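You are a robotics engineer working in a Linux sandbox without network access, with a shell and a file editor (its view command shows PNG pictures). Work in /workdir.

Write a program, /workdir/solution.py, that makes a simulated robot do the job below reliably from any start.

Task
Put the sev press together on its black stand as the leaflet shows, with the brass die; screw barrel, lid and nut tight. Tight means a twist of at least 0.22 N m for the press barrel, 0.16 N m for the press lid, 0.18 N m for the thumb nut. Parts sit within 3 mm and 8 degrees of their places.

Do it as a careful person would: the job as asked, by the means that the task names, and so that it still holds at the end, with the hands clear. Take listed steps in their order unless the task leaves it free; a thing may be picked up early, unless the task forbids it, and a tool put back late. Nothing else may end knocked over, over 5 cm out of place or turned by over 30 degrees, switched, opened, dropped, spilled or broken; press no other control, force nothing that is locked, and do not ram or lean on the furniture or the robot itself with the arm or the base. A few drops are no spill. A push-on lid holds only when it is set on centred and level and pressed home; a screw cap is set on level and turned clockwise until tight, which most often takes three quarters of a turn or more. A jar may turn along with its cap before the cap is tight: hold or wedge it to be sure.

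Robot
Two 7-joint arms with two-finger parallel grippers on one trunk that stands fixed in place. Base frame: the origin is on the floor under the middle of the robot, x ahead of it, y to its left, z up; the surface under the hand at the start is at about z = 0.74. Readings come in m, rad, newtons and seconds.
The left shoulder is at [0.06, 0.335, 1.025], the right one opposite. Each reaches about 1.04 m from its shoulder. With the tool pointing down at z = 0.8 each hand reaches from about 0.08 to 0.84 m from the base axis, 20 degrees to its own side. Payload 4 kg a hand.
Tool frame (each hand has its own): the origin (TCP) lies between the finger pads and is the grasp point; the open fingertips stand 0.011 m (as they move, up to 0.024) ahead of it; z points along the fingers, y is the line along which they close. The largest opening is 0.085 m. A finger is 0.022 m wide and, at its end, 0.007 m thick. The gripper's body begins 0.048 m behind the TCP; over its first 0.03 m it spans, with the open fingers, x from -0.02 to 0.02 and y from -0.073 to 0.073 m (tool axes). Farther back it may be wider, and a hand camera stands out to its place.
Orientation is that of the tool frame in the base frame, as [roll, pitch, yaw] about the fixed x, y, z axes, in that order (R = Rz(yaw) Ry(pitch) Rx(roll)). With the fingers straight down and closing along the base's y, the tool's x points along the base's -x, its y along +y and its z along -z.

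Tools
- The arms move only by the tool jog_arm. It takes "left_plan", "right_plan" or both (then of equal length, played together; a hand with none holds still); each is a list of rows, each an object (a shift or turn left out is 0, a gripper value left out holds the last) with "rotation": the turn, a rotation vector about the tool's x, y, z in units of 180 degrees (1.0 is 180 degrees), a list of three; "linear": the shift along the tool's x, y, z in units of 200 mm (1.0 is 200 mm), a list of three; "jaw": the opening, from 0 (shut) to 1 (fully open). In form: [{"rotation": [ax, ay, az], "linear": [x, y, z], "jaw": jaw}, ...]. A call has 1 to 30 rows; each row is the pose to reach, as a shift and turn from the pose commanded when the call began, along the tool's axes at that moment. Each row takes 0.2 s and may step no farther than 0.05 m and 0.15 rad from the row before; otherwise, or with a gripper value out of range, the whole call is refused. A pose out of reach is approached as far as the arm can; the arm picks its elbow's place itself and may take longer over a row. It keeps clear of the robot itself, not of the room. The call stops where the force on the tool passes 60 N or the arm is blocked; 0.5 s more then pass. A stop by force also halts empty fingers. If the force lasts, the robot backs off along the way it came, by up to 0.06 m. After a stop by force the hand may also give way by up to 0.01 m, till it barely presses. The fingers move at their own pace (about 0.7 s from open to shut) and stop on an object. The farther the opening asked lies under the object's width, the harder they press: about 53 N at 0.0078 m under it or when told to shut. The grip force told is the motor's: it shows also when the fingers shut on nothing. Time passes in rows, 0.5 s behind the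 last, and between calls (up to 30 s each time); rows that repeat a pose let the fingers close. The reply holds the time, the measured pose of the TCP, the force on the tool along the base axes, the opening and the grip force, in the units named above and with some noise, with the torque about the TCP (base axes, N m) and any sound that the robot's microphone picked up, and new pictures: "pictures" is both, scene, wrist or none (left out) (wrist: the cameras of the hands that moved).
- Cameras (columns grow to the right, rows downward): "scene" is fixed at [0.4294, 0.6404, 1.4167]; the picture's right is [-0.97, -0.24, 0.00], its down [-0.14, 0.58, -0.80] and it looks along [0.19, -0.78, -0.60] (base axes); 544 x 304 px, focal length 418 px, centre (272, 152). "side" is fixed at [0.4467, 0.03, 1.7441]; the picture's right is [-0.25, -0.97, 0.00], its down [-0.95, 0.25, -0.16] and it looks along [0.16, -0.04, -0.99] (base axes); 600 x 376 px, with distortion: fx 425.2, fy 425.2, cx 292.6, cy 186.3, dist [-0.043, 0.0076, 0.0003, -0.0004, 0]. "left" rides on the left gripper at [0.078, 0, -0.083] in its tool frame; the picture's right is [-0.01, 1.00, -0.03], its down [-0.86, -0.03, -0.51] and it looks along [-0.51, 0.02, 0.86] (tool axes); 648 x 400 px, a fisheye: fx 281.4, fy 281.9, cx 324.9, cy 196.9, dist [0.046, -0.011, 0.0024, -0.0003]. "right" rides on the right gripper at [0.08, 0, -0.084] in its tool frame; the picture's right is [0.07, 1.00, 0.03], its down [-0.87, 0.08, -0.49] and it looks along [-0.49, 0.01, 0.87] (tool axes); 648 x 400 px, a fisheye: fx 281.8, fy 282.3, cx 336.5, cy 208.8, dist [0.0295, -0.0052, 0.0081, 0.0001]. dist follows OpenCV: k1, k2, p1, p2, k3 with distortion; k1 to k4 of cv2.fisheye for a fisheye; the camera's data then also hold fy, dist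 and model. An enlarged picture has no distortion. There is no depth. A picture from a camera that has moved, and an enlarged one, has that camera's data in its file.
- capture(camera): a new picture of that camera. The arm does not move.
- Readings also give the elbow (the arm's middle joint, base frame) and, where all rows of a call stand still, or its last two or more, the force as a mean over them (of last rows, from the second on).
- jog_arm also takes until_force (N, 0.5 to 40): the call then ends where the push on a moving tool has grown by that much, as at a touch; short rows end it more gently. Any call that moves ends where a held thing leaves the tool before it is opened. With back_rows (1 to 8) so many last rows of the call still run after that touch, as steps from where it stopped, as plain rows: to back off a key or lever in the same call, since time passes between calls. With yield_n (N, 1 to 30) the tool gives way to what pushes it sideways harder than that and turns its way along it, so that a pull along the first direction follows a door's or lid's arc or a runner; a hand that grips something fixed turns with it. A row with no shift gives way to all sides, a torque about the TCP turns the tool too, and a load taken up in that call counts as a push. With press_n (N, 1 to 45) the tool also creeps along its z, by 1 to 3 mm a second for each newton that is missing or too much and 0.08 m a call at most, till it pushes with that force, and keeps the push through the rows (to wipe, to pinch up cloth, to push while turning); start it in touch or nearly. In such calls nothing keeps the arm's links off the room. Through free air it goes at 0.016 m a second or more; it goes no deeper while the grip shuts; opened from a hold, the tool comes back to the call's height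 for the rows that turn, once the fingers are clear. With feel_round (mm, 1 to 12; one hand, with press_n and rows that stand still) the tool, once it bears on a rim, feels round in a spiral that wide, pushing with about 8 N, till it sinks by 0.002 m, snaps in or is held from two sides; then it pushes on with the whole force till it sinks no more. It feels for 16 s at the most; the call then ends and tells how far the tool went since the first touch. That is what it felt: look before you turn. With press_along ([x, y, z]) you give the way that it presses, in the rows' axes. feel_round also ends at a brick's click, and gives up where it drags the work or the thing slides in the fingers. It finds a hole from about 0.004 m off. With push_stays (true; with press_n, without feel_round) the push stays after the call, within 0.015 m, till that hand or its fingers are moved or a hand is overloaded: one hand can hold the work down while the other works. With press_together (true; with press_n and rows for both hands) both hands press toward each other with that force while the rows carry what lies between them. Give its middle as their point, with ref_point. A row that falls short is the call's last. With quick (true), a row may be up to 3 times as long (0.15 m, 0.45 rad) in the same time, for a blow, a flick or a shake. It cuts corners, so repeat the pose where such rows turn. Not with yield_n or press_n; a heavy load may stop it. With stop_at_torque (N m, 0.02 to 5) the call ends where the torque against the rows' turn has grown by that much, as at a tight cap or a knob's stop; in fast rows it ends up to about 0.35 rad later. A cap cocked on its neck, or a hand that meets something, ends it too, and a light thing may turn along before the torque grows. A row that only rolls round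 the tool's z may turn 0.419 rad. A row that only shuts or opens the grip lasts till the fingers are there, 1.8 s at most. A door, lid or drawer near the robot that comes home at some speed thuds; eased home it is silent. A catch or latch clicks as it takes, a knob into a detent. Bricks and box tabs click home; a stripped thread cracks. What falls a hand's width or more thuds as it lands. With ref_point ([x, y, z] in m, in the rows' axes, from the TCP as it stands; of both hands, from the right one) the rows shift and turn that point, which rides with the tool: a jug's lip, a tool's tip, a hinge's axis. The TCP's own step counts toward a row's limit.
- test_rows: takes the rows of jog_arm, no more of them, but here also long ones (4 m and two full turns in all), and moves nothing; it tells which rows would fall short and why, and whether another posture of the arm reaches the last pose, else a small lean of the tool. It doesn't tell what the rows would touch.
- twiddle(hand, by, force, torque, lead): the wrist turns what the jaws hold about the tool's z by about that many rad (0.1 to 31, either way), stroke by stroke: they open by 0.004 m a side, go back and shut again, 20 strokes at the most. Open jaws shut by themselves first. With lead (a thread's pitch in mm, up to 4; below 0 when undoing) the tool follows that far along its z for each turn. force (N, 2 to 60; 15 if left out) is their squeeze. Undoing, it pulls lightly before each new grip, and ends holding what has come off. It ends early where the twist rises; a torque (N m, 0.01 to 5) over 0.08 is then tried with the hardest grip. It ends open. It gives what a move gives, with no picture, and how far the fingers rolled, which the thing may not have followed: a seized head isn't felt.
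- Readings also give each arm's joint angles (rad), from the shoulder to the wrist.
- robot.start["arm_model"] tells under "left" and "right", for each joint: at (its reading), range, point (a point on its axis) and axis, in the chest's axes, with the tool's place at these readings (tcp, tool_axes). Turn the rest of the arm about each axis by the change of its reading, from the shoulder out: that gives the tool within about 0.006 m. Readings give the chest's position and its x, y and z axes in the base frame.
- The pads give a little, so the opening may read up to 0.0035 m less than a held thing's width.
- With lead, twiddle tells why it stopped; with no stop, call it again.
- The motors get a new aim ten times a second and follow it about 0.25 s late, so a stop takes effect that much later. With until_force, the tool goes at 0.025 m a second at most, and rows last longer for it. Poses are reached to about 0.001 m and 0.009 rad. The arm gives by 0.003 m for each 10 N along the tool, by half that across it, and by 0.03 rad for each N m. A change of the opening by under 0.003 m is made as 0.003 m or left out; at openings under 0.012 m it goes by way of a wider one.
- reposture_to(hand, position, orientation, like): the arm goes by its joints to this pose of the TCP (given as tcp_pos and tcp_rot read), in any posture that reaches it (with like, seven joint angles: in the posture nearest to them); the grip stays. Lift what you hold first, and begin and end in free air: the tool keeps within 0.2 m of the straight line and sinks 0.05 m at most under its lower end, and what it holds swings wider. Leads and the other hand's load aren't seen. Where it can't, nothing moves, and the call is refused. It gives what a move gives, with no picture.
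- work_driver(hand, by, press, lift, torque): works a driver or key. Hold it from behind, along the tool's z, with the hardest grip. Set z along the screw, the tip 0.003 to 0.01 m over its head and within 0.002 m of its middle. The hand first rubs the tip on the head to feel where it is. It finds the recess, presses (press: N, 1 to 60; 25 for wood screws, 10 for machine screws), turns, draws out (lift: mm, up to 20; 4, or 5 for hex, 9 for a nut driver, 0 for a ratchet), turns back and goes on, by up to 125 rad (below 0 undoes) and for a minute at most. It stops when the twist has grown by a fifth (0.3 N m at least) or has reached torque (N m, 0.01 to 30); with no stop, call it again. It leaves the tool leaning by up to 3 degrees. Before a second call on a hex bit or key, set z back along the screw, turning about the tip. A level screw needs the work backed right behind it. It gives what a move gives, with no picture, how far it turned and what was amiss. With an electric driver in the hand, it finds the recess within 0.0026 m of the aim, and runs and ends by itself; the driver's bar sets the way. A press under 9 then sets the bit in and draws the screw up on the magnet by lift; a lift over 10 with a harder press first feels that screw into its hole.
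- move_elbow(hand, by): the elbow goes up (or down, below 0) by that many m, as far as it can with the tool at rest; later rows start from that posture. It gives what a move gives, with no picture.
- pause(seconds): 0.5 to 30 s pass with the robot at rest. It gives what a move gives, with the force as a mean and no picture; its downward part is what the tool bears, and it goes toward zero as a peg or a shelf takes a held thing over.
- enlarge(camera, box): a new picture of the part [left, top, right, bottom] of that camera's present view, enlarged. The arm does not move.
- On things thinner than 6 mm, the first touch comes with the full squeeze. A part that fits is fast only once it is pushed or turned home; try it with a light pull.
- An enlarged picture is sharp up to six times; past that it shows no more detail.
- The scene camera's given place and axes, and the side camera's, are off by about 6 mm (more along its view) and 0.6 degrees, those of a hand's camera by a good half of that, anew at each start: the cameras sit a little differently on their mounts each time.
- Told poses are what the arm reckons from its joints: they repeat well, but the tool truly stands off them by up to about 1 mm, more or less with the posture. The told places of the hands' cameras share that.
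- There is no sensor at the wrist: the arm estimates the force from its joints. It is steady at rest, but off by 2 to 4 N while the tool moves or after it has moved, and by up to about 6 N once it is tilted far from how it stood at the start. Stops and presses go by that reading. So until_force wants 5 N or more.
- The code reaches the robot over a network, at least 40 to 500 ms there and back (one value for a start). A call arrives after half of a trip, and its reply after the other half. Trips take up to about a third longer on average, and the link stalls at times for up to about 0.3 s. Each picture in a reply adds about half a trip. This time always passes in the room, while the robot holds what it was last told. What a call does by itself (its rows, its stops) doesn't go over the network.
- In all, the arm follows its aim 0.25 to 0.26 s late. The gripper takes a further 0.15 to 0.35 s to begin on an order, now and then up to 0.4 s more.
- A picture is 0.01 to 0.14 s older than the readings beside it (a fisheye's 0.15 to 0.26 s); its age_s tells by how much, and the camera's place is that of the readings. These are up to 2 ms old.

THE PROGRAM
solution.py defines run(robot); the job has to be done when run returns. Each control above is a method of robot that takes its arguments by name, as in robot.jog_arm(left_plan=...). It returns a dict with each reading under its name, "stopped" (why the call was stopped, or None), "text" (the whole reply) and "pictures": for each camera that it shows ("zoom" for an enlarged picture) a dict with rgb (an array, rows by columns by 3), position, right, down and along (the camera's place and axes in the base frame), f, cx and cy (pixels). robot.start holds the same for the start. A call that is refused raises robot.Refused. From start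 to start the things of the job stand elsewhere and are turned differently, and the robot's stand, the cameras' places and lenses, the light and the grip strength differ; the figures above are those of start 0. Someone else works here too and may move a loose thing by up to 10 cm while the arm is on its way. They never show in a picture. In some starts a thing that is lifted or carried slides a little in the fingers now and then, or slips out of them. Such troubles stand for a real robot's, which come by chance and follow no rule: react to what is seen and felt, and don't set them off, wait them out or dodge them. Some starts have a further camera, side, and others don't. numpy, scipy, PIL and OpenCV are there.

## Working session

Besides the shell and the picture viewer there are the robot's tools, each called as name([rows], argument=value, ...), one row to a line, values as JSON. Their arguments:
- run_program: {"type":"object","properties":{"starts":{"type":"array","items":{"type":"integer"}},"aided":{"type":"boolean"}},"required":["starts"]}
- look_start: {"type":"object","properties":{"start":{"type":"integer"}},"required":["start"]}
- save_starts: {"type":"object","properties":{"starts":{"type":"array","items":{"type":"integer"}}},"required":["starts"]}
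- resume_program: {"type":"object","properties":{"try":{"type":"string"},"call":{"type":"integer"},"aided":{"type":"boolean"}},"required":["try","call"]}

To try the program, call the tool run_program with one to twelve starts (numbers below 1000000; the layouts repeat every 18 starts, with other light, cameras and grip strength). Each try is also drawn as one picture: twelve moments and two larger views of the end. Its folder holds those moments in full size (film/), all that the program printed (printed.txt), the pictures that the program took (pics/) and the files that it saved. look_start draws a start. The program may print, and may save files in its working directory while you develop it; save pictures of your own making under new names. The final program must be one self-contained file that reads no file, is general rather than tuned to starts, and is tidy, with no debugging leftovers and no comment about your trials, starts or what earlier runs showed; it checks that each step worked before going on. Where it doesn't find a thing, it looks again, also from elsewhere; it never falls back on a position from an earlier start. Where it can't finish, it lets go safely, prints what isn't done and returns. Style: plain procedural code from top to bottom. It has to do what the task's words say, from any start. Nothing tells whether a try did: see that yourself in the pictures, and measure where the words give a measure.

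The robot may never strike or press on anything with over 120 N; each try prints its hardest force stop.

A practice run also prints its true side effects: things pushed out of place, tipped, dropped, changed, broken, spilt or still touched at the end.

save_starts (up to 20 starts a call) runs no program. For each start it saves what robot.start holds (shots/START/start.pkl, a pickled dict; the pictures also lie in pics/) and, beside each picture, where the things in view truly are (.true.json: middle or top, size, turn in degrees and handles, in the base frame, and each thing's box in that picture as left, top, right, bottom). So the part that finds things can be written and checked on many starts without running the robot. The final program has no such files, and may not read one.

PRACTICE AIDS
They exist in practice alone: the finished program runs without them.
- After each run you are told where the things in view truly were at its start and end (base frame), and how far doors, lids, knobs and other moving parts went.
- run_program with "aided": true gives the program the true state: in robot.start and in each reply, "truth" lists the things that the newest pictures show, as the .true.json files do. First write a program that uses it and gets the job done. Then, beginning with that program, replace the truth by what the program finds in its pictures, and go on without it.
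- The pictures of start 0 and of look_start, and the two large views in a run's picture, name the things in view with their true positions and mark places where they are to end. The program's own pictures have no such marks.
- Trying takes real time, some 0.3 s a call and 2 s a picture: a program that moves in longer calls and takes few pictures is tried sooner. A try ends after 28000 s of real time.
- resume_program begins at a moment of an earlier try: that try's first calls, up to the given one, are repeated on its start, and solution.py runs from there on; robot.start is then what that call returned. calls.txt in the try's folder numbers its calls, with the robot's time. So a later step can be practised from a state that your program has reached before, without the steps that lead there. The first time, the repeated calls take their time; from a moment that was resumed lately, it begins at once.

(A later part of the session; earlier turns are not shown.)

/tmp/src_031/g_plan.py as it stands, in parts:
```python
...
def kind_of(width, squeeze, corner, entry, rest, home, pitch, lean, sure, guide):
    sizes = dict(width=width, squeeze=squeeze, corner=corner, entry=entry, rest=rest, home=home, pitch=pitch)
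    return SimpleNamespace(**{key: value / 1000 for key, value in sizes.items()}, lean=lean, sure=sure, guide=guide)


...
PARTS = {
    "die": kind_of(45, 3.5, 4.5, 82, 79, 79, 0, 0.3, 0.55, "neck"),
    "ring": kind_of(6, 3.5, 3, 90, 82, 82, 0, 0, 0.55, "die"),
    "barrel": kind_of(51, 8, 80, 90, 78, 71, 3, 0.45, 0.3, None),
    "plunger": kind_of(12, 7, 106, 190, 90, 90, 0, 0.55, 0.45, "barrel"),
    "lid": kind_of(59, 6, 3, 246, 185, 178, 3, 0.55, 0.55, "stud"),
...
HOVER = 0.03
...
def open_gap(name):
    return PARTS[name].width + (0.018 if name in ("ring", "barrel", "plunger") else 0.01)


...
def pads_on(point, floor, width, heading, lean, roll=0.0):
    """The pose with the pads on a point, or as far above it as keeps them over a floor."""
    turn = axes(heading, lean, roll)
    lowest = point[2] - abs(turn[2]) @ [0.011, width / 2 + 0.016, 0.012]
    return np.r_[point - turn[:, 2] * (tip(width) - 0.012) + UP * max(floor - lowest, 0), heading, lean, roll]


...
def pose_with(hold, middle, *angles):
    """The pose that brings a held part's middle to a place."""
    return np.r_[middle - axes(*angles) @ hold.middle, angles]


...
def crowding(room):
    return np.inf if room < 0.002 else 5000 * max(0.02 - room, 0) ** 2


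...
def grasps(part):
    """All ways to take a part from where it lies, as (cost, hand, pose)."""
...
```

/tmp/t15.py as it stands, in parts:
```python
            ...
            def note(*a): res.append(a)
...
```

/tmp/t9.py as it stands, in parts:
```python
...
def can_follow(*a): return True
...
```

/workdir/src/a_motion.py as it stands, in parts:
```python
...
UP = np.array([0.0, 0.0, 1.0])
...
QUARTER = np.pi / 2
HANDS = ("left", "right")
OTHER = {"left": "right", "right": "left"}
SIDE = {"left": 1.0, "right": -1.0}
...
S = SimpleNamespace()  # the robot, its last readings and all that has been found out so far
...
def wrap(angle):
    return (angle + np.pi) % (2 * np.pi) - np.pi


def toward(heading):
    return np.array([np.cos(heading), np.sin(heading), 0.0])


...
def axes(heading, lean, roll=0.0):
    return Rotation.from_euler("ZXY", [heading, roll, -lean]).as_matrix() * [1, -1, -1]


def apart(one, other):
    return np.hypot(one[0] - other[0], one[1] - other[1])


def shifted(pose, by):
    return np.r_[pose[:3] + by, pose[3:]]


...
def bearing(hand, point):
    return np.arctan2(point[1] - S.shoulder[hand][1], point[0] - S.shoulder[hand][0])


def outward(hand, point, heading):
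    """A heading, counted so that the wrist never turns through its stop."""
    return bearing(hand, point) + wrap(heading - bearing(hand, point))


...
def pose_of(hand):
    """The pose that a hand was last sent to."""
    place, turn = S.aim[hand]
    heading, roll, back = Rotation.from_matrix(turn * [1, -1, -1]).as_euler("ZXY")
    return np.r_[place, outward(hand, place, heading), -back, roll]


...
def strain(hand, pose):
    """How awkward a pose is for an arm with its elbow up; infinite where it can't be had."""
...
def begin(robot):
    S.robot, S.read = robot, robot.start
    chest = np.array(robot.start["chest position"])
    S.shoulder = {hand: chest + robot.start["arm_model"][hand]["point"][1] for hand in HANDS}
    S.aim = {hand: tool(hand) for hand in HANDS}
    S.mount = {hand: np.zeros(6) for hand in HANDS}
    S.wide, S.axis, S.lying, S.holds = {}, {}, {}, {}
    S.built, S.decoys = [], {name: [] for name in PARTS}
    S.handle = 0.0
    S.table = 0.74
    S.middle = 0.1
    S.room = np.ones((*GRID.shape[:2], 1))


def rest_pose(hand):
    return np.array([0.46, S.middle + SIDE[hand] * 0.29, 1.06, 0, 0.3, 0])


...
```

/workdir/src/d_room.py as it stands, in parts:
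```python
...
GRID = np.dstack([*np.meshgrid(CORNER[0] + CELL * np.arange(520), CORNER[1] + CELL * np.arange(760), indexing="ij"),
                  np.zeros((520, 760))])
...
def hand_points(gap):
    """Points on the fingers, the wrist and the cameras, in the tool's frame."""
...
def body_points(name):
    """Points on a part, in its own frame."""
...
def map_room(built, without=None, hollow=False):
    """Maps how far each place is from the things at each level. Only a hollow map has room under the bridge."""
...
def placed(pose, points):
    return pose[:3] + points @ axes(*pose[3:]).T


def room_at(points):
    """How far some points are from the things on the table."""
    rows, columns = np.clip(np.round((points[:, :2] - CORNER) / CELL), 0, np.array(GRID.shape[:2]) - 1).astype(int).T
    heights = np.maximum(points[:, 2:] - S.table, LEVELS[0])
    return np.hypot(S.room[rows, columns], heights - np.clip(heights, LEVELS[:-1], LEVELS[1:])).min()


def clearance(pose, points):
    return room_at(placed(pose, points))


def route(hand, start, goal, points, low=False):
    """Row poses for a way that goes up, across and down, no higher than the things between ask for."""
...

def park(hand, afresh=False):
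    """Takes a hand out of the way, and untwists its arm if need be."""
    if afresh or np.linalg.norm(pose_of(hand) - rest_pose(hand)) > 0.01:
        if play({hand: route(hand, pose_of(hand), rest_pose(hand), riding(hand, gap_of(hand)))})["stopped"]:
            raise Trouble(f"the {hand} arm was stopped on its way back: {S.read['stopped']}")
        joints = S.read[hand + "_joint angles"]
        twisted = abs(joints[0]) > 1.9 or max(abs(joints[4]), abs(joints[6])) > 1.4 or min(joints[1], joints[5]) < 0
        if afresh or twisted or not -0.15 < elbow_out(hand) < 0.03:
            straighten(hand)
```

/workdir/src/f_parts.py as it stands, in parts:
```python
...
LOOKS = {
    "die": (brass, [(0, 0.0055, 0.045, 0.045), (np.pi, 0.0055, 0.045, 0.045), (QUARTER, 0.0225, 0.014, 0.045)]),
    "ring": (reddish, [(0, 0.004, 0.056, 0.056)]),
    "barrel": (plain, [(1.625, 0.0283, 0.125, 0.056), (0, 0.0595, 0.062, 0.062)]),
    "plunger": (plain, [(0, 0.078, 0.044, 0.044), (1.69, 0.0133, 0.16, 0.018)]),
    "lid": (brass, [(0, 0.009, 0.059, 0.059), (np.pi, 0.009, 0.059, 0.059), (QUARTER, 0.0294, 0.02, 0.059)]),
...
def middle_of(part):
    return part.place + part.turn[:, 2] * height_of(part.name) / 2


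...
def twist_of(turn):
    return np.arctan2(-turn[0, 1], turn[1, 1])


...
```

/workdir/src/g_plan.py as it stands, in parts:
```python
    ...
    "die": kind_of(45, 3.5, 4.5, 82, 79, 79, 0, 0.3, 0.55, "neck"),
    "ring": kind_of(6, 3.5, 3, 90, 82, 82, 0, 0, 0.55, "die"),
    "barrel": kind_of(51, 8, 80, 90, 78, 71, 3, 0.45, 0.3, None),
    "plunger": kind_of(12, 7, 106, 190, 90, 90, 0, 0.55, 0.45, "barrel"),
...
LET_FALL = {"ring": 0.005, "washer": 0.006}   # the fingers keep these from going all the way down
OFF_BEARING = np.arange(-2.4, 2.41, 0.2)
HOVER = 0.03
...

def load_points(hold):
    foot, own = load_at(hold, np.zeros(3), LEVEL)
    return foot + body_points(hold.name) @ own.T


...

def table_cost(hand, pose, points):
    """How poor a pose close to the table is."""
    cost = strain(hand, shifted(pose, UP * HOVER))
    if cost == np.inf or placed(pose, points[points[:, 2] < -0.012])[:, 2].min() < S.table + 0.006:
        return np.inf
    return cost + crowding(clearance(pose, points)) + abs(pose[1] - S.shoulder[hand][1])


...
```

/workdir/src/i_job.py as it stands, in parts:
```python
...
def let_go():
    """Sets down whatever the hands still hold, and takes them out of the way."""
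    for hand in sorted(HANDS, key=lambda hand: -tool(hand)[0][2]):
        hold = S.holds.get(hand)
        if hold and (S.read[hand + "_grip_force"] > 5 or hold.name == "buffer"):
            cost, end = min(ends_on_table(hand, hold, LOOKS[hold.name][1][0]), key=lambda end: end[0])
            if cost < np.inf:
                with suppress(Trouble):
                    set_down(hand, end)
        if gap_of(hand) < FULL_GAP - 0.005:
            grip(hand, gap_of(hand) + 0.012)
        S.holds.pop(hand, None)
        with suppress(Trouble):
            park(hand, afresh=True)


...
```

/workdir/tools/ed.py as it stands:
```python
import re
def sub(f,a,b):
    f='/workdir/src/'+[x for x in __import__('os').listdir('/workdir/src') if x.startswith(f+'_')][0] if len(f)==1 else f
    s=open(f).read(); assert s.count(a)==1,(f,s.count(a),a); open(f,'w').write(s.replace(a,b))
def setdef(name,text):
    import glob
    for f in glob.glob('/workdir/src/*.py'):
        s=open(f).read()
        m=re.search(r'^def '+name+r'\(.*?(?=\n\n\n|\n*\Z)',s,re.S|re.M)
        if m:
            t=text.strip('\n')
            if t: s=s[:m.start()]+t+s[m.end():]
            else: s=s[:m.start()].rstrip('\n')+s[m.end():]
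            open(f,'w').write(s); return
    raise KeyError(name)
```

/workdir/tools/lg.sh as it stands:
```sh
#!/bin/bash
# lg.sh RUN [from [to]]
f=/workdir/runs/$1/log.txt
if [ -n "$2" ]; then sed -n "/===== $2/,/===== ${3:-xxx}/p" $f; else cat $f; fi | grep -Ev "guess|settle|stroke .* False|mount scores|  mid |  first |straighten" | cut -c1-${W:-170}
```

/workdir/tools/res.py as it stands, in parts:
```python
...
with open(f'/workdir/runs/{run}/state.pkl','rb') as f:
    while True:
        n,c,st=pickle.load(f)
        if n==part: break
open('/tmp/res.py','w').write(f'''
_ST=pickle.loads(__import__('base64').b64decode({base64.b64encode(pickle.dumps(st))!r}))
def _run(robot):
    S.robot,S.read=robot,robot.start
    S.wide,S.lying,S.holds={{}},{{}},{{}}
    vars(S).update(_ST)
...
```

```bash
cd /workdir && tools/lg.sh 031_start4 | cut -c1-170 | head -150
```

```text
c6 v7 t27 stand [0.6263 0.0948 0.8097] 0.8149 0.7271
c10 v9 t35 elbow left 0.1503 [0.2292, 0.4491, 1.392]
c11 v9 t37 elbow now 0.0477 [0.1859, 0.3528, 1.4259] [0.123 -0.1183 0.4607]
c12 v9 t39 elbow left 0.0875 [0.322, 0.379, 1.35]
c13 v9 t41 elbow now 0.0165 [0.3041, 0.31, 1.3669] [-0.4495 -0.2604 -0.2482]
c28 v15 t57 mount left [-0.34 4.89 2.26 2.18 5.15 4.83] [0.6277 0.0933 0.8142]
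c45 v21 t82 mount right [3.39 -1.23 -6.91 -1.03 7.87 -0.26] [0.6282 0.0967 0.813]
c50 v29 t98 stock [0.8 0.39] [0.86 0.33] [0.42] [0.5 0.16] [0.82 0.09] [0.6 0.18] [0.81] [0.75 0.54] [0.76 0.7] [0.7147 0.218 0.7356] [0.734 0.5378 0.7332]
c50 v29 t98 hemmed []
c50 v29 t98 ===== die real 241 cpu 64
c59 v38 t162    true die [0.36, 0.159, 0.739] 0 157
c60 v38 t164 elbow left 0.073 [0.1311, 0.394, 1.435]
c61 v38 t166 elbow now 0.0406 [0.124, 0.3619, 1.4398] [0.2119 0.2387 -0.2301]
c62 v39 t166 inspect die [0.853 0.9467 0.1323] 0 [0.3599 0.1565 0.7391] -0.0004
c62 v39 t166 plan die True right 0.4898 [0.3585 0.1541 0.7618 1.025 0.3 0] [0.626 0.095 0.8742 0.6493 0.3003 0] 0.0198
c68 v40 t175 last look die 0.7784 [-0.11 2.36 0.21]
c73 v41 t181    true die [0.361, 0.159, 0.739] 0 157
c73 v41 t181 load die 0.7943 0.7931 0.0444 17.7
c76 v42 t185    true die [0.612, 0.051, 0.851] 0 135
c76 v42 t185 aim neck 0.9912 [-0.5554 -0.1913 0.0449]
c78 v43 t186    true die [0.628, 0.097, 0.852] 0 135
c78 v43 t186 load die 0.7289 0.6883 0.0444 17.3
c78 v43 t186   change [0.4764 0.2966 -0.1409] -0.0048
c80 v43 t189 down die 0 0.0796 False [1.0, 1.3, -0.7]
c84 v44 t193    true die [0.628, 0.097, 0.818] 0 136
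c86 v45 t195 on press die 0.772 [0.12 0.45 79.36] 0.0061 -0.0001
c86 v45 t195 ===== ring real 326 cpu 85
c93 v53 t228 elbow left 0.0871 [0.1659, 0.3648, 1.431]
c94 v53 t229 elbow now 0.0601 [0.148, 0.3441, 1.4361] [0.2467 -0.5489 -0.1108]
c95 v54 t229    true ring [0.5, 0.04, 0.738] 0 4
c96 v54 t232 elbow left 0.1093 [0.189, 0.4269, 1.4139]
c97 v54 t234 elbow now 0.0406 [0.172, 0.3589, 1.43] [0.1643 -0.3885 -0.3108]
c98 v55 t234 inspect ring [0.8714] 0 [0.5004 0.0368 0.7383] -0.001
c98 v55 t234 plan ring True left 0.274 [0.5135 0.0566 0.7612 -0.5856 -0 0] [0.6367 0.1152 0.882 -0.3891 -0.0005 0] 0.024
c101 v55 t239 elbow left 0.2129 [0.444, 0.3461, 1.1971]
c102 v55 t240 elbow now 0.2122 [0.4431, 0.346, 1.1983] [0.5296 -0.1553 0.3221]
c103 v56 t240 last look ring 0.7932 [-1.76 1.71 -0.14]
c107 v57 t245    true ring [0.5, 0.04, 0.738] 0 3
c107 v57 t245 load ring 0.8589 0.8046 0.006 67
c109 v57 t249 elbow left 0.1849 [0.4242, 0.407, 1.2209]
c110 v57 t251 elbow now 0.1073 [0.3789, 0.3399, 1.2989] [-0.0064 -0.2625 -0.1804]
c111 v58 t251    true ring [0.6, 0.135, 0.859] 0 15
c111 v58 t251 aim die 0.6413 [-0.08 2.25 -0.17]
c113 v59 t252    true ring [0.629, 0.098, 0.859] 0 15
c113 v59 t252 load ring 0.8321 0.8051 0.006 67
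c113 v59 t252   change [0.2011 -0.2012 -0.5517] 0.0145
c118 v59 t259 down ring 0 0.0862 False [1.7, 0.3, 0.8]
c121 v59 t263 elbow left 0.1789 [0.3559, 0.4011, 1.3149]
c122 v59 t265 elbow now 0.1032 [0.3121, 0.337, 1.3619] [-0.1512 -0.4952 -0.2265]
c123 v60 t265    true ring [0.628, 0.098, 0.82] 0 16
c124 v60 t267 elbow left 0.1248 [0.36, 0.378, 1.317]
c125 v60 t268 elbow now 0.0879 [0.3439, 0.3439, 1.3358] [0.4893 0.1838 -0.4193]
c126 v61 t268 on press ring 0.8821 [-1.04 2.42 80.03] 0.043 -0.0013
c126 v61 t268 ===== barrel real 397 cpu 103
c134 v70 t306    true barrel [0.532, 0.199, 0.762] 93 -138
c135 v70 t308 elbow left 0.1041 [0.1159, 0.4479, 1.4251]
c136 v70 t310 elbow now 0.0789 [0.1169, 0.422, 1.4321] [0.7807 -0.0481 -0.2115]
c137 v71 t310 inspect barrel [0.5173 0.0642] 1.625 [0.5331 0.1971 0.7642] -2.41
c137 v71 t310 plan barrel True right 1.745 [0.5155 0.1813 0.7707 0.7317 0.4 0] [0.63 0.09 0.94 -1.75 -1.22 0] 0.0203
c142 v72 t318 last look barrel 0.5098 [-2.44 0.68 0.07]
c149 v73 t326    true barrel [0.532, 0.199, 0.762] 93 -140
c149 v73 t326 load barrel 0.5076 0.5036 0.0508 53.4
c151 v73 t333 elbow right 0.1578 [0.4221, -0.4021, 1.2279]
c152 v73 t335 elbow now 0.0356 [0.389, -0.2841, 1.283] [0.233 0.2222 0.2227]
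c154 v74 t336    true barrel [0.629, 0.099, 0.912] 0 -100
c154 v74 t336 load barrel 0.4837 0.4559 0.0508 53.1
c154 v74 t336   change [-0.78 0.11 2.21] -0.0033
c159 v74 t344 down barrel 0 0.0795 False [0.3, -1.9, 1.8]
c166 v75 t354    true barrel [0.628, 0.096, 0.871] 0 -100
c168 v76 t356 on press barrel 0.9165 [0.04 0.24 77.51] 0.0056 0
c168 v76 t356 stroke [-2.27 1.65 -0.35 0.5]
c170 v77 t361 last look barrel 0.8782 [-0.4804 -0.7359 -0.6188]
c178 v77 t374 stroke 0.7959 True [0.4, -0.5, -0.8] 0.0504
c188 v77 t385 twists [0 0.0345 0.0532 0.0409 -0.0663 -0.0568 0.1072 -0.0562] 34.3
c217 v77 t461 stroke 15.86 True [0.6, 1.5, -0.2] 0.0508
c222 v77 t468 twists [0 1.82 1.89] 69
c227 v77 t473 twists [0 2.01 1.85] 68.8
c232 v78 t479    true barrel [0.628, 0.096, 0.864] 0 73
c234 v79 t481 on press barrel 0.8866 [0.33 0.22 69.48] 0.0045 0.0001
c234 v79 t481 ===== plunger real 607 cpu 131
c241 v87 t514 SHORT [5.92 -7.57 0.02] 0.0219 [0.3735 -0.132 0.9786 0.588 0.1 0] 0.4305 [0.565, 0.161, 0.049, 1.92, -0.026, 0.967, 0.112]
c242 v88 t514    true plunger [0.428, -0.09, 0.812] 0 168
c243 v88 t516 SHORT [2.76 -7.84 0.83] 0.0196 [0.363 -0.0133 0.9752 0.588 0.15 0] 0.4722 [0.778, 0.272, -0.031, 1.789, 0.04, 0.935, -0.22]
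c244 v89 t516 inspect plunger [0.6924 0.0856] 0 [0.4285 -0.0894 0.8123] -0
c244 v89 t516 plan plunger True left 0.6367 [0.43 -0.08 0.87 -1.25 0.5 0] [0.6225 0.0953 1.087 -0.3891 0.4994 0] 0.0829
c249 v89 t528 elbow left 0.2138 [0.3761, 0.3419, 1.3029]
c250 v89 t529 elbow now 0.2131 [0.3749, 0.342, 1.3031] [1.71 -0.68 2.1]
c251 v90 t529 last look plunger 0.7914 [-2.56 -1.86 0.13]
c258 v91 t537 load plunger 0.6658 0.6617 0.012 40.9
c260 v91 t543 elbow left 0.1908 [0.28, 0.4538, 1.362]
c261 v91 t545 elbow now 0.0566 [0.187, 0.344, 1.4259] [0.87 -0.05 2.31]
c262 v92 t545    true plunger [0.601, 0.135, 1.036] 1 -143
c262 v92 t545 aim barrel 0.6238 [-0.4805 0.8715 -0.0401]
c264 v93 t547    true plunger [0.629, 0.096, 1.035] 1 -143
c264 v93 t547 load plunger 0.6198 0.6254 0.012 40.3
c264 v93 t547   change [-2.06 0.03 2.63] -0.0068
c270 v93 t563 down plunger 0 0.0893 False [-1.2, 0.0, -3.3]
c273 v93 t567 elbow left 0.1092 [0.2439, 0.3722, 1.4009]
c274 v93 t568 elbow now 0.0892 [0.2332, 0.3551, 1.4079] [0.61 -0.62 2.2]
c275 v94 t568    true plunger [0.629, 0.096, 0.902] 0 -141
c276 v94 t571 elbow left 0.0819 [0.176, 0.3698, 1.4282]
c277 v94 t572 elbow now 0.051 [0.1599, 0.3429, 1.4341] [1.12 -0.66 1.81]
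c278 v95 t572 on press plunger 0.6914 [-0.29 0.68 86.96] 0.0001 -0
c278 v95 t572 ===== lid real 702 cpu 146
c286 v104 t590    true lid [0.438, 0.088, 0.743] 0 165
c288 v105 t592 inspect lid [0.7786 0.4409 0.155] 0 [0.4382 0.0839 0.7429] -0.1046
c288 v105 t592 plan lid True right 0.8141 [0.4372 0.0822 0.7579 1.038 0.3 0] [0.6267 0.0955 1.034 0.6493 0.3005 0] 0.0293
c293 v105 t601 SHORT [-0.52 -5.2 0.35] 0.0238 [0.4372 0.0822 0.7879 1.038 0.3 0] 0.4759 [0.63, 0.749, -0.218, 1.772, 0.166, 0.353, 0.15]
c294 v106 t601 last look lid 0.9047 [-0.08 3.39 -0.16]
c301 v107 t608 load lid 0.8684 0.8692 0.0584 33.2
c304 v108 t613    true lid [0.612, 0.049, 1.019] 0 143
c304 v108 t613 aim stud 0.7905 [0.5377 -0.6289 -0.0039]
c306 v109 t615    true lid [0.629, 0.095, 1.019] 0 143
c306 v109 t615 load lid 0.8924 0.9061 0.0584 32.9
c306 v109 t615   change [-0.8303 0.286 -0.0561] -0.0111
c312 v109 t628 down lid 0 0.1848 False [-1.8, 0.3, 0.5]
c316 v110 t632    true lid [0.628, 0.096, 0.928] 0 142
c318 v111 t634 on press lid 0.8128 [-0.21 0.03 184.6] 0.0084 -0.0001
c318 v111 t634 stroke [-2.28 1.65 -0.35 0.5]
c320 v112 t638 last look lid 0.7603 [-0.0597 0.1619 -0.3591]
c356 v112 t727 stroke 15.73 True [2.4, 1.4, 0.3] 0.058
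c363 v112 t736 twists [0 0.2334 0.1416 0.5353 0.7999] 40.8
c368 v112 t742 twists [0 0.4674 0.9423] 68.9
c373 v113 t747    true lid [0.628, 0.096, 0.92] 0 -42
c375 v114 t750 on press lid 0.81 [-0.29 0.2 177.2] 0.0075 0.0001
c375 v114 t750 ===== buffer real 940 cpu 153
c383 v123 t772    true buffer [0.593, -0.166, 0.741] 0 14
c385 v124 t774 inspect buffer [0.7755 0.1356] 0 [0.5944 -0.166 0.7398] 0
c385 v124 t774 plan buffer True right 0.4248 [0.5915 -0.1676 0.7603 0.5072 0.3 0] [0.6256 0.0947 1.038 0.6493 0.2997 0] 0.029
c389 v125 t780 last look buffer 0.4762 [-1.153 0.2183 0.1655]
c395 v125 t787 TROUBLE the fingers did not close on the buffer
c396 v125 t788    >> ['stopped in row 2 (right hand): the held thing left the tool; the commanded pose is now the measured one']
c407 v134 t816    true buffer [0.594, -0.166, 0.741] 0 14
c409 v135 t819 inspect buffer [0.8177 0.1221] 0 [0.5944 -0.1652 0.7419] -0
c409 v135 t819 plan buffer True right 0.4251 [0.5915 -0.1668 0.7623 0.5086 0.3 0] [0.6256 0.0947 1.037 0.6493 0.2997 0] 0.0289
c413 v136 t824 last look buffer 0.6677 [-0.8753 -0.1835 0.1218]
c420 v137 t831    true buffer [0.593, -0.166, 0.741] 0 14
c420 v137 t831 load buffer 0.4635 0.4298 0.024 5.5
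c423 v138 t836    true buffer [0.611, 0.051, 1.017] 0 22
c423 v138 t836 aim stud 0.8718 [0.5404 -0.3906 -0.0046]
c425 v139 t838    true buffer [0.629, 0.097, 1.016] 0 22
c425 v139 t838 load buffer 0.6361 0.6342 0.024 5.6
c425 v139 t838   change [0.2667 0.2386 -0.3348] -0.0005
c430 v139 t849 down buffer 0 0.1968 False [1.3, -0.2, 0.9]
c434 v140 t853    true buffer [0.629, 0.097, 0.936] 0 22
c436 v141 t855 on press buffer 0.7764 [0.77 -0.19 195.8] 0.0304 -0.0003
c436 v141 t855 ===== handle real 1038 cpu 164
c444 v150 t879    true handle [0.759, -0.185, 0.743] 0 -43
c446 v151 t882 inspect handle [0.8205 0.5502] 0 [0.7607 -0.1854 0.7414] -2.315
c446 v151 t882 plan handle True right 2.395 [0.7559 -0.181 0.7604 -0.7444 0.6 0] [0.6222 0.0989 1.038 -0.3507 0.5997 0] 0.0028
```

```bash
cd /workdir && cat > /tmp/e1.py <<'EOF'
exec(open('/workdir/tools/ed.py').read())
sub('a','''    S.built, S.decoys = [], {name: [] for name in PARTS}''','''    S.built, S.tried, S.decoys = [], [], {name: [] for name in PARTS}''')
sub('g','''"ring": kind_of(6, 3.5, 3, 90, 82, 82, 0, 0, 0.55, "die")''','''"ring": kind_of(6, 3.5, 3, 90, 82, 82, 0, 0, 0.6, "die")''')
sub('g','''0.45, 0.3, None)''','''0.45, 0.4, None)''')
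setdef('hold_of','''
def points_of(part):
    return part.place + body_points(part.name) @ part.turn.T


def hold_of(part, place, turn):
    """How a part lies in a hand, in the tool's frame, and the lean at which it stands upright."""
    axis = turn.T @ part.turn[:, 2]
    return SimpleNamespace(name=part.name, middle=turn.T @ (middle_of(part) - place), points=(points_of(part) - place) @ turn,
                           axis=axis, lean=np.arctan2(axis[0], -axis[2]), gap=open_gap(part.name))
''')
setdef('load_points','')
setdef('table_cost','''
def table_cost(hand, pose, points, floor=0.0):
    """How poor a pose close to the table is. What is no higher than a floor does not count as in the way."""
    cost, where = strain(hand, shifted(pose, UP * HOVER)), placed(pose, points)
    if cost == np.inf or where[points[:, 2] < -0.012, 2].min() < max(S.table + 0.006, floor + 0.003):
        return np.inf
    where[:, 2] = np.maximum(where[:, 2], floor + 0.01)
    cost += sum(2 * np.exp(-6 * np.sum((pose - other)[3:] ** 2)) for other in S.tried if apart(pose, other) < 0.015)
    return cost + crowding(room_at(where)) + abs(pose[1] - S.shoulder[hand][1])
''')
setdef('ends_on_table','''
def ends_on_table(hand, hold):
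    """Poses with a held part on a free spot of the table, as nearly in its usual stance as may be, as (cost, pose)."""
    handy = np.linalg.norm(GRID[..., :2] - [S.stand[0] - 0.2, SIDE[hand] * 0.12], axis=2)
    spot = GRID.reshape(-1, 3)[np.argmax(np.minimum(S.room[..., 0], 0.12) - 0.25 * handy - (S.heights > 0))]
    points, usual = hand_points(hold.gap), LOOKS[hold.name][1][0][0]
    leans = np.r_[-0.8:1.2:0.19, np.clip(wrap(hold.lean + np.array([usual, -usual])), -0.8, 1.1)]
    choices, ends = [], []
    for lean in np.unique(leans.round(3)):
        for roll in (0, 1, -1) if abs(hold.axis[1]) > 0.7 else [0]:
            upright = axes(0, lean, roll)[2] @ hold.axis
            tilt = np.arccos(np.clip(abs(upright) if hold.name in EITHER_WAY_UP else upright, -1, 1))
            choices.append((abs(tilt - usual) + 0.01 * abs(lean), lean, roll))
    for amiss, lean, roll in sorted(choices)[:5]:
        up = axes(0, lean, roll)[2]
        lowest = min((hold.points @ up).min(), (points[points[:, 2] > -0.07] @ up).min() - 0.007)
        for heading in bearing(hand, spot) + OFF_BEARING[::2]:
            pose = pose_with(hold, spot + UP * (S.table + up @ hold.middle - lowest), heading, lean, roll)
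            ends.append((6 * amiss + table_cost(hand, pose, points) + bool(usual) * abs(np.cos(heading)), pose))
    return ends
''')
sub('g','''OFF_BEARING = ''','''EITHER_WAY_UP = ("ring", "buffer", "handle", "washer", "nut")
OFF_BEARING = ''')
setdef('plan','''
def two_best(ends):
    """The cheapest of some ends, and the cheapest with quite another heading."""
    ends = sorted((end for end in ends if end[0] < np.inf), key=lambda end: end[0])
    return ends[:1] + [end for end in ends if abs(end[1][3] - ends[0][1][3]) > 0.7][:1]


def can_pass(hand, poses, points):
    """Tells whether an arm can go through some poses, from where it is or else from its rest."""
    park(OTHER[hand])
    while True:
        legs = [route(hand, start, goal, points) for start, goal in zip([pose_of(hand)] + poses, poses)]
        if can_follow(hand, legs[0]) and can_follow(hand, sum(legs, [])):
            return True
        if at_rest(hand):
            return False
        park(hand, afresh=True)


def plan(part, onto_press):
    """The best way to take a part and bring it onto the press or to a free spot: hand, grasp and end pose."""
    map_room(S.built, part)
    options, ends, failed = [], {}, []
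    for cost, hand, pose in grasps(part):
        hold = hold_of(part, pose[:3], axes(*pose[3:]))
        key = hand, round(hold.lean, 1) if abs(hold.axis[1]) < 0.7 else np.sign(hold.axis[1])
        if key not in ends:
            ends[key] = two_best((ends_on_press if onto_press else ends_on_table)(hand, hold))
        options += [(cost + more, hand, pose, end) for more, end in ends[key]]
    points = hand_points(open_gap(part.name))
    for cost, hand, pose, end in sorted(options, key=lambda option: option[0]):
        key = np.r_[SIDE[hand], pose[3:], end[3]]
        if len(failed) < 30 and all(abs(key - other).max() > 0.23 for other in failed):
            room = min(clearance(passed, points) for passed in route(hand, pose, end, points))
            note("plan", part.name, onto_press, hand, cost, pose, end, room)
            if room >= 0.002 and can_pass(hand, [pose, end], points):
                return hand, pose, end
            failed.append(key)
    return None


def rough_grasps(part):
    """Ways to pinch a part just as it lies, coming along the fingers' own line, as (cost, hand, start, pose, width)."""
    point, found = middle_of(part), []
    floor = max(part.floor, points_of(part)[:, 2].min())
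    map_room(S.built, part, hollow=True)
    for hand in HANDS:
        for heading in outward(hand, point, twist_of(part.turn) + np.arange(24) * np.pi / 12):
            width = np.ptp(points_of(part) @ toward(heading + QUARTER))
            points = hand_points(width + 0.012)
            for lean in np.arange(-0.2, 1.25, 0.2) if width < 0.07 else []:
                pose = pads_on(point, floor + 0.001, width, heading, lean)
                way = [shifted(pose, -axes(heading, lean)[:, 2] * back) for back in (0.09, 0.06, 0.04, 0.02, 0)]
                cost = max(table_cost(hand, passed, points, floor) for passed in way) + 30 * width + 0.3 * abs(lean)
                found += [(cost, hand, way[0], pose, width)] * int(cost < np.inf)
    map_room(S.built)
    return sorted(found, key=lambda grasp: grasp[0])
''')
sub('d','''def park(hand, afresh=False):
    """Takes a hand out of the way, and untwists its arm if need be."""
    if afresh or np.linalg.norm(pose_of(hand) - rest_pose(hand)) > 0.01:''','''def at_rest(hand):
    return np.linalg.norm(pose_of(hand) - rest_pose(hand)) < 0.01


def park(hand, afresh=False):
    """Takes a hand out of the way, and untwists its arm if need be."""
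    if afresh or not at_rest(hand):''')
sub('g','''    while True:
        legs = [route(hand, start, goal, points) for start, goal in zip([pose_of(hand)] + poses, poses)]
        if can_follow(hand, legs[0]) and can_follow(hand, sum(legs, [])):
            return True
        if at_rest(hand):
            return False
        park(hand, afresh=True)
''','''    for again in (False, True)[:2 - at_rest(hand)]:
        if again:
            park(hand, afresh=True)
        legs = [route(hand, start, goal, points) for start, goal in zip([pose_of(hand)] + poses, poses)]
        if can_follow(hand, legs[0]) and can_follow(hand, sum(legs, [])):
            return True
    return False
''')
EOF
python /tmp/e1.py; cat /tmp/t15.py; cat /tmp/t9.py
```

```text
exec(open('/workdir/tools/dev.py').read())
# re-score logged inspect and on_press pairs
for run in sys.argv[1:]:
    L=load_views(run)
    with open(f'/workdir/runs/{run}/state.pkl','rb') as f: st=pickle.load(f)[2]
    S.stand,S.table,S.long_side,S.axis=st['stand'],st['table'],st['long_side'],st['axis']; S.handle=S.long_side
    log=open(f'/workdir/runs/{run}/log.txt').read().split('\n'); out=[]; op=[]
    import re
    for l in log:
        m=re.match(r'c\d+ v(\d+) t\d+ inspect (\w+) \[(.*?)\] (\S+) \[(.*?)\] (\S+)',l)
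        if m:
            i,name=int(m[1]),m[2]; mid=np.array(m[5].split(),float); vs=[W(L[i-1]),W(L[i])]
            t=L[i]['truth'].get(name); true=t and apart(t['centre'],mid)<.015
            fits=[fit_stance(vs,name,s,floor_under(mid),both_ways(float(m[6]),9,.03) if abs(s[0]-float(m[4]))<.01 else ALL_ROUND) for s in LOOKS[name][1]]
            out.append('%s%s %s'%('' if true else 'FALSE-',name[:3],'/'.join('%.2f'%f.score for f in fits)))
        m=re.match(r'c\d+ v(\d+) t\d+ on press (\w+) (\S+)',l)
        if m:
            i,name=int(m[1]),m[2]; vs=[W(L[i-1]),W(L[i])]; look_closely=lambda *a:vs; res=[]
            def note(*a): res.append(a)
            names=list(PARTS); k=names.index(name)
            for n in names[k:k+2]: on_press(L[i]['hand'],n)
            op.append('%s %.2f(%.2f)'%(name[:3],res[0][2],res[1][2] if len(res)>1 else 0))
    print(run,'|',', '.join(out[:22])); print('   press:',', '.join(op),flush=True)
exec(open('tools/dev.py').read())
def can_follow(*a): return True
def park(h): pass
last=[None]
def note(*a): last[0]=a
S.foreign=[]; S.holds={}
for s in map(int,sys.argv[1:]):
    vs=load_survey(s); T=truth(s); S.stand=np.r_[S.stand[:2],S.table]; S.axis={h:S.stand for h in HANDS}
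    S.aim={h:(rest_pose(h)[:3],axes(*rest_pose(h)[3:])) for h in HANDS}
    P={}
    for n in PARTS:
        if MN[n] not in T: continue
        C=np.array(T[MN[n]]['centre']); st=LOOKS[n][1][0]
        P[n]=fit_stance(steepest(vs,C,4),n,st,C,0,.004,np.arange(0,6.28,.06))
        if n=='washer': P[n].turn=spin(np.radians(T['steel washer']['yaw']+90))
    out=[]; t0=time.time()
    for i,n in enumerate(PARTS):
        if n not in P: continue
        S.built=list(PARTS)[:i]; S.lying={k:P[k] for k in('barrel','plunger') if k not in S.built and k in P}
        w=plan(P[n],True); tag=''
        if not w: w=plan(P[n],False); tag='SHIFT '
        out.append(f"{n[:3]} "+(f"{tag}{w[0][0]} c{last[0][4]:.1f} h{w[1][3]:.1f} l{w[1][4]:.2f}"+(f" r{w[1][5]:.2f}>h{w[2][3]:.1f} l{w[2][4]:.2f}" if n=='barrel' else '')+f" {last[0][7]*1e3:.0f}" if w else 'NONE!!'))
    print(s,' | '.join(out),round(time.time()-t0),flush=True)
```

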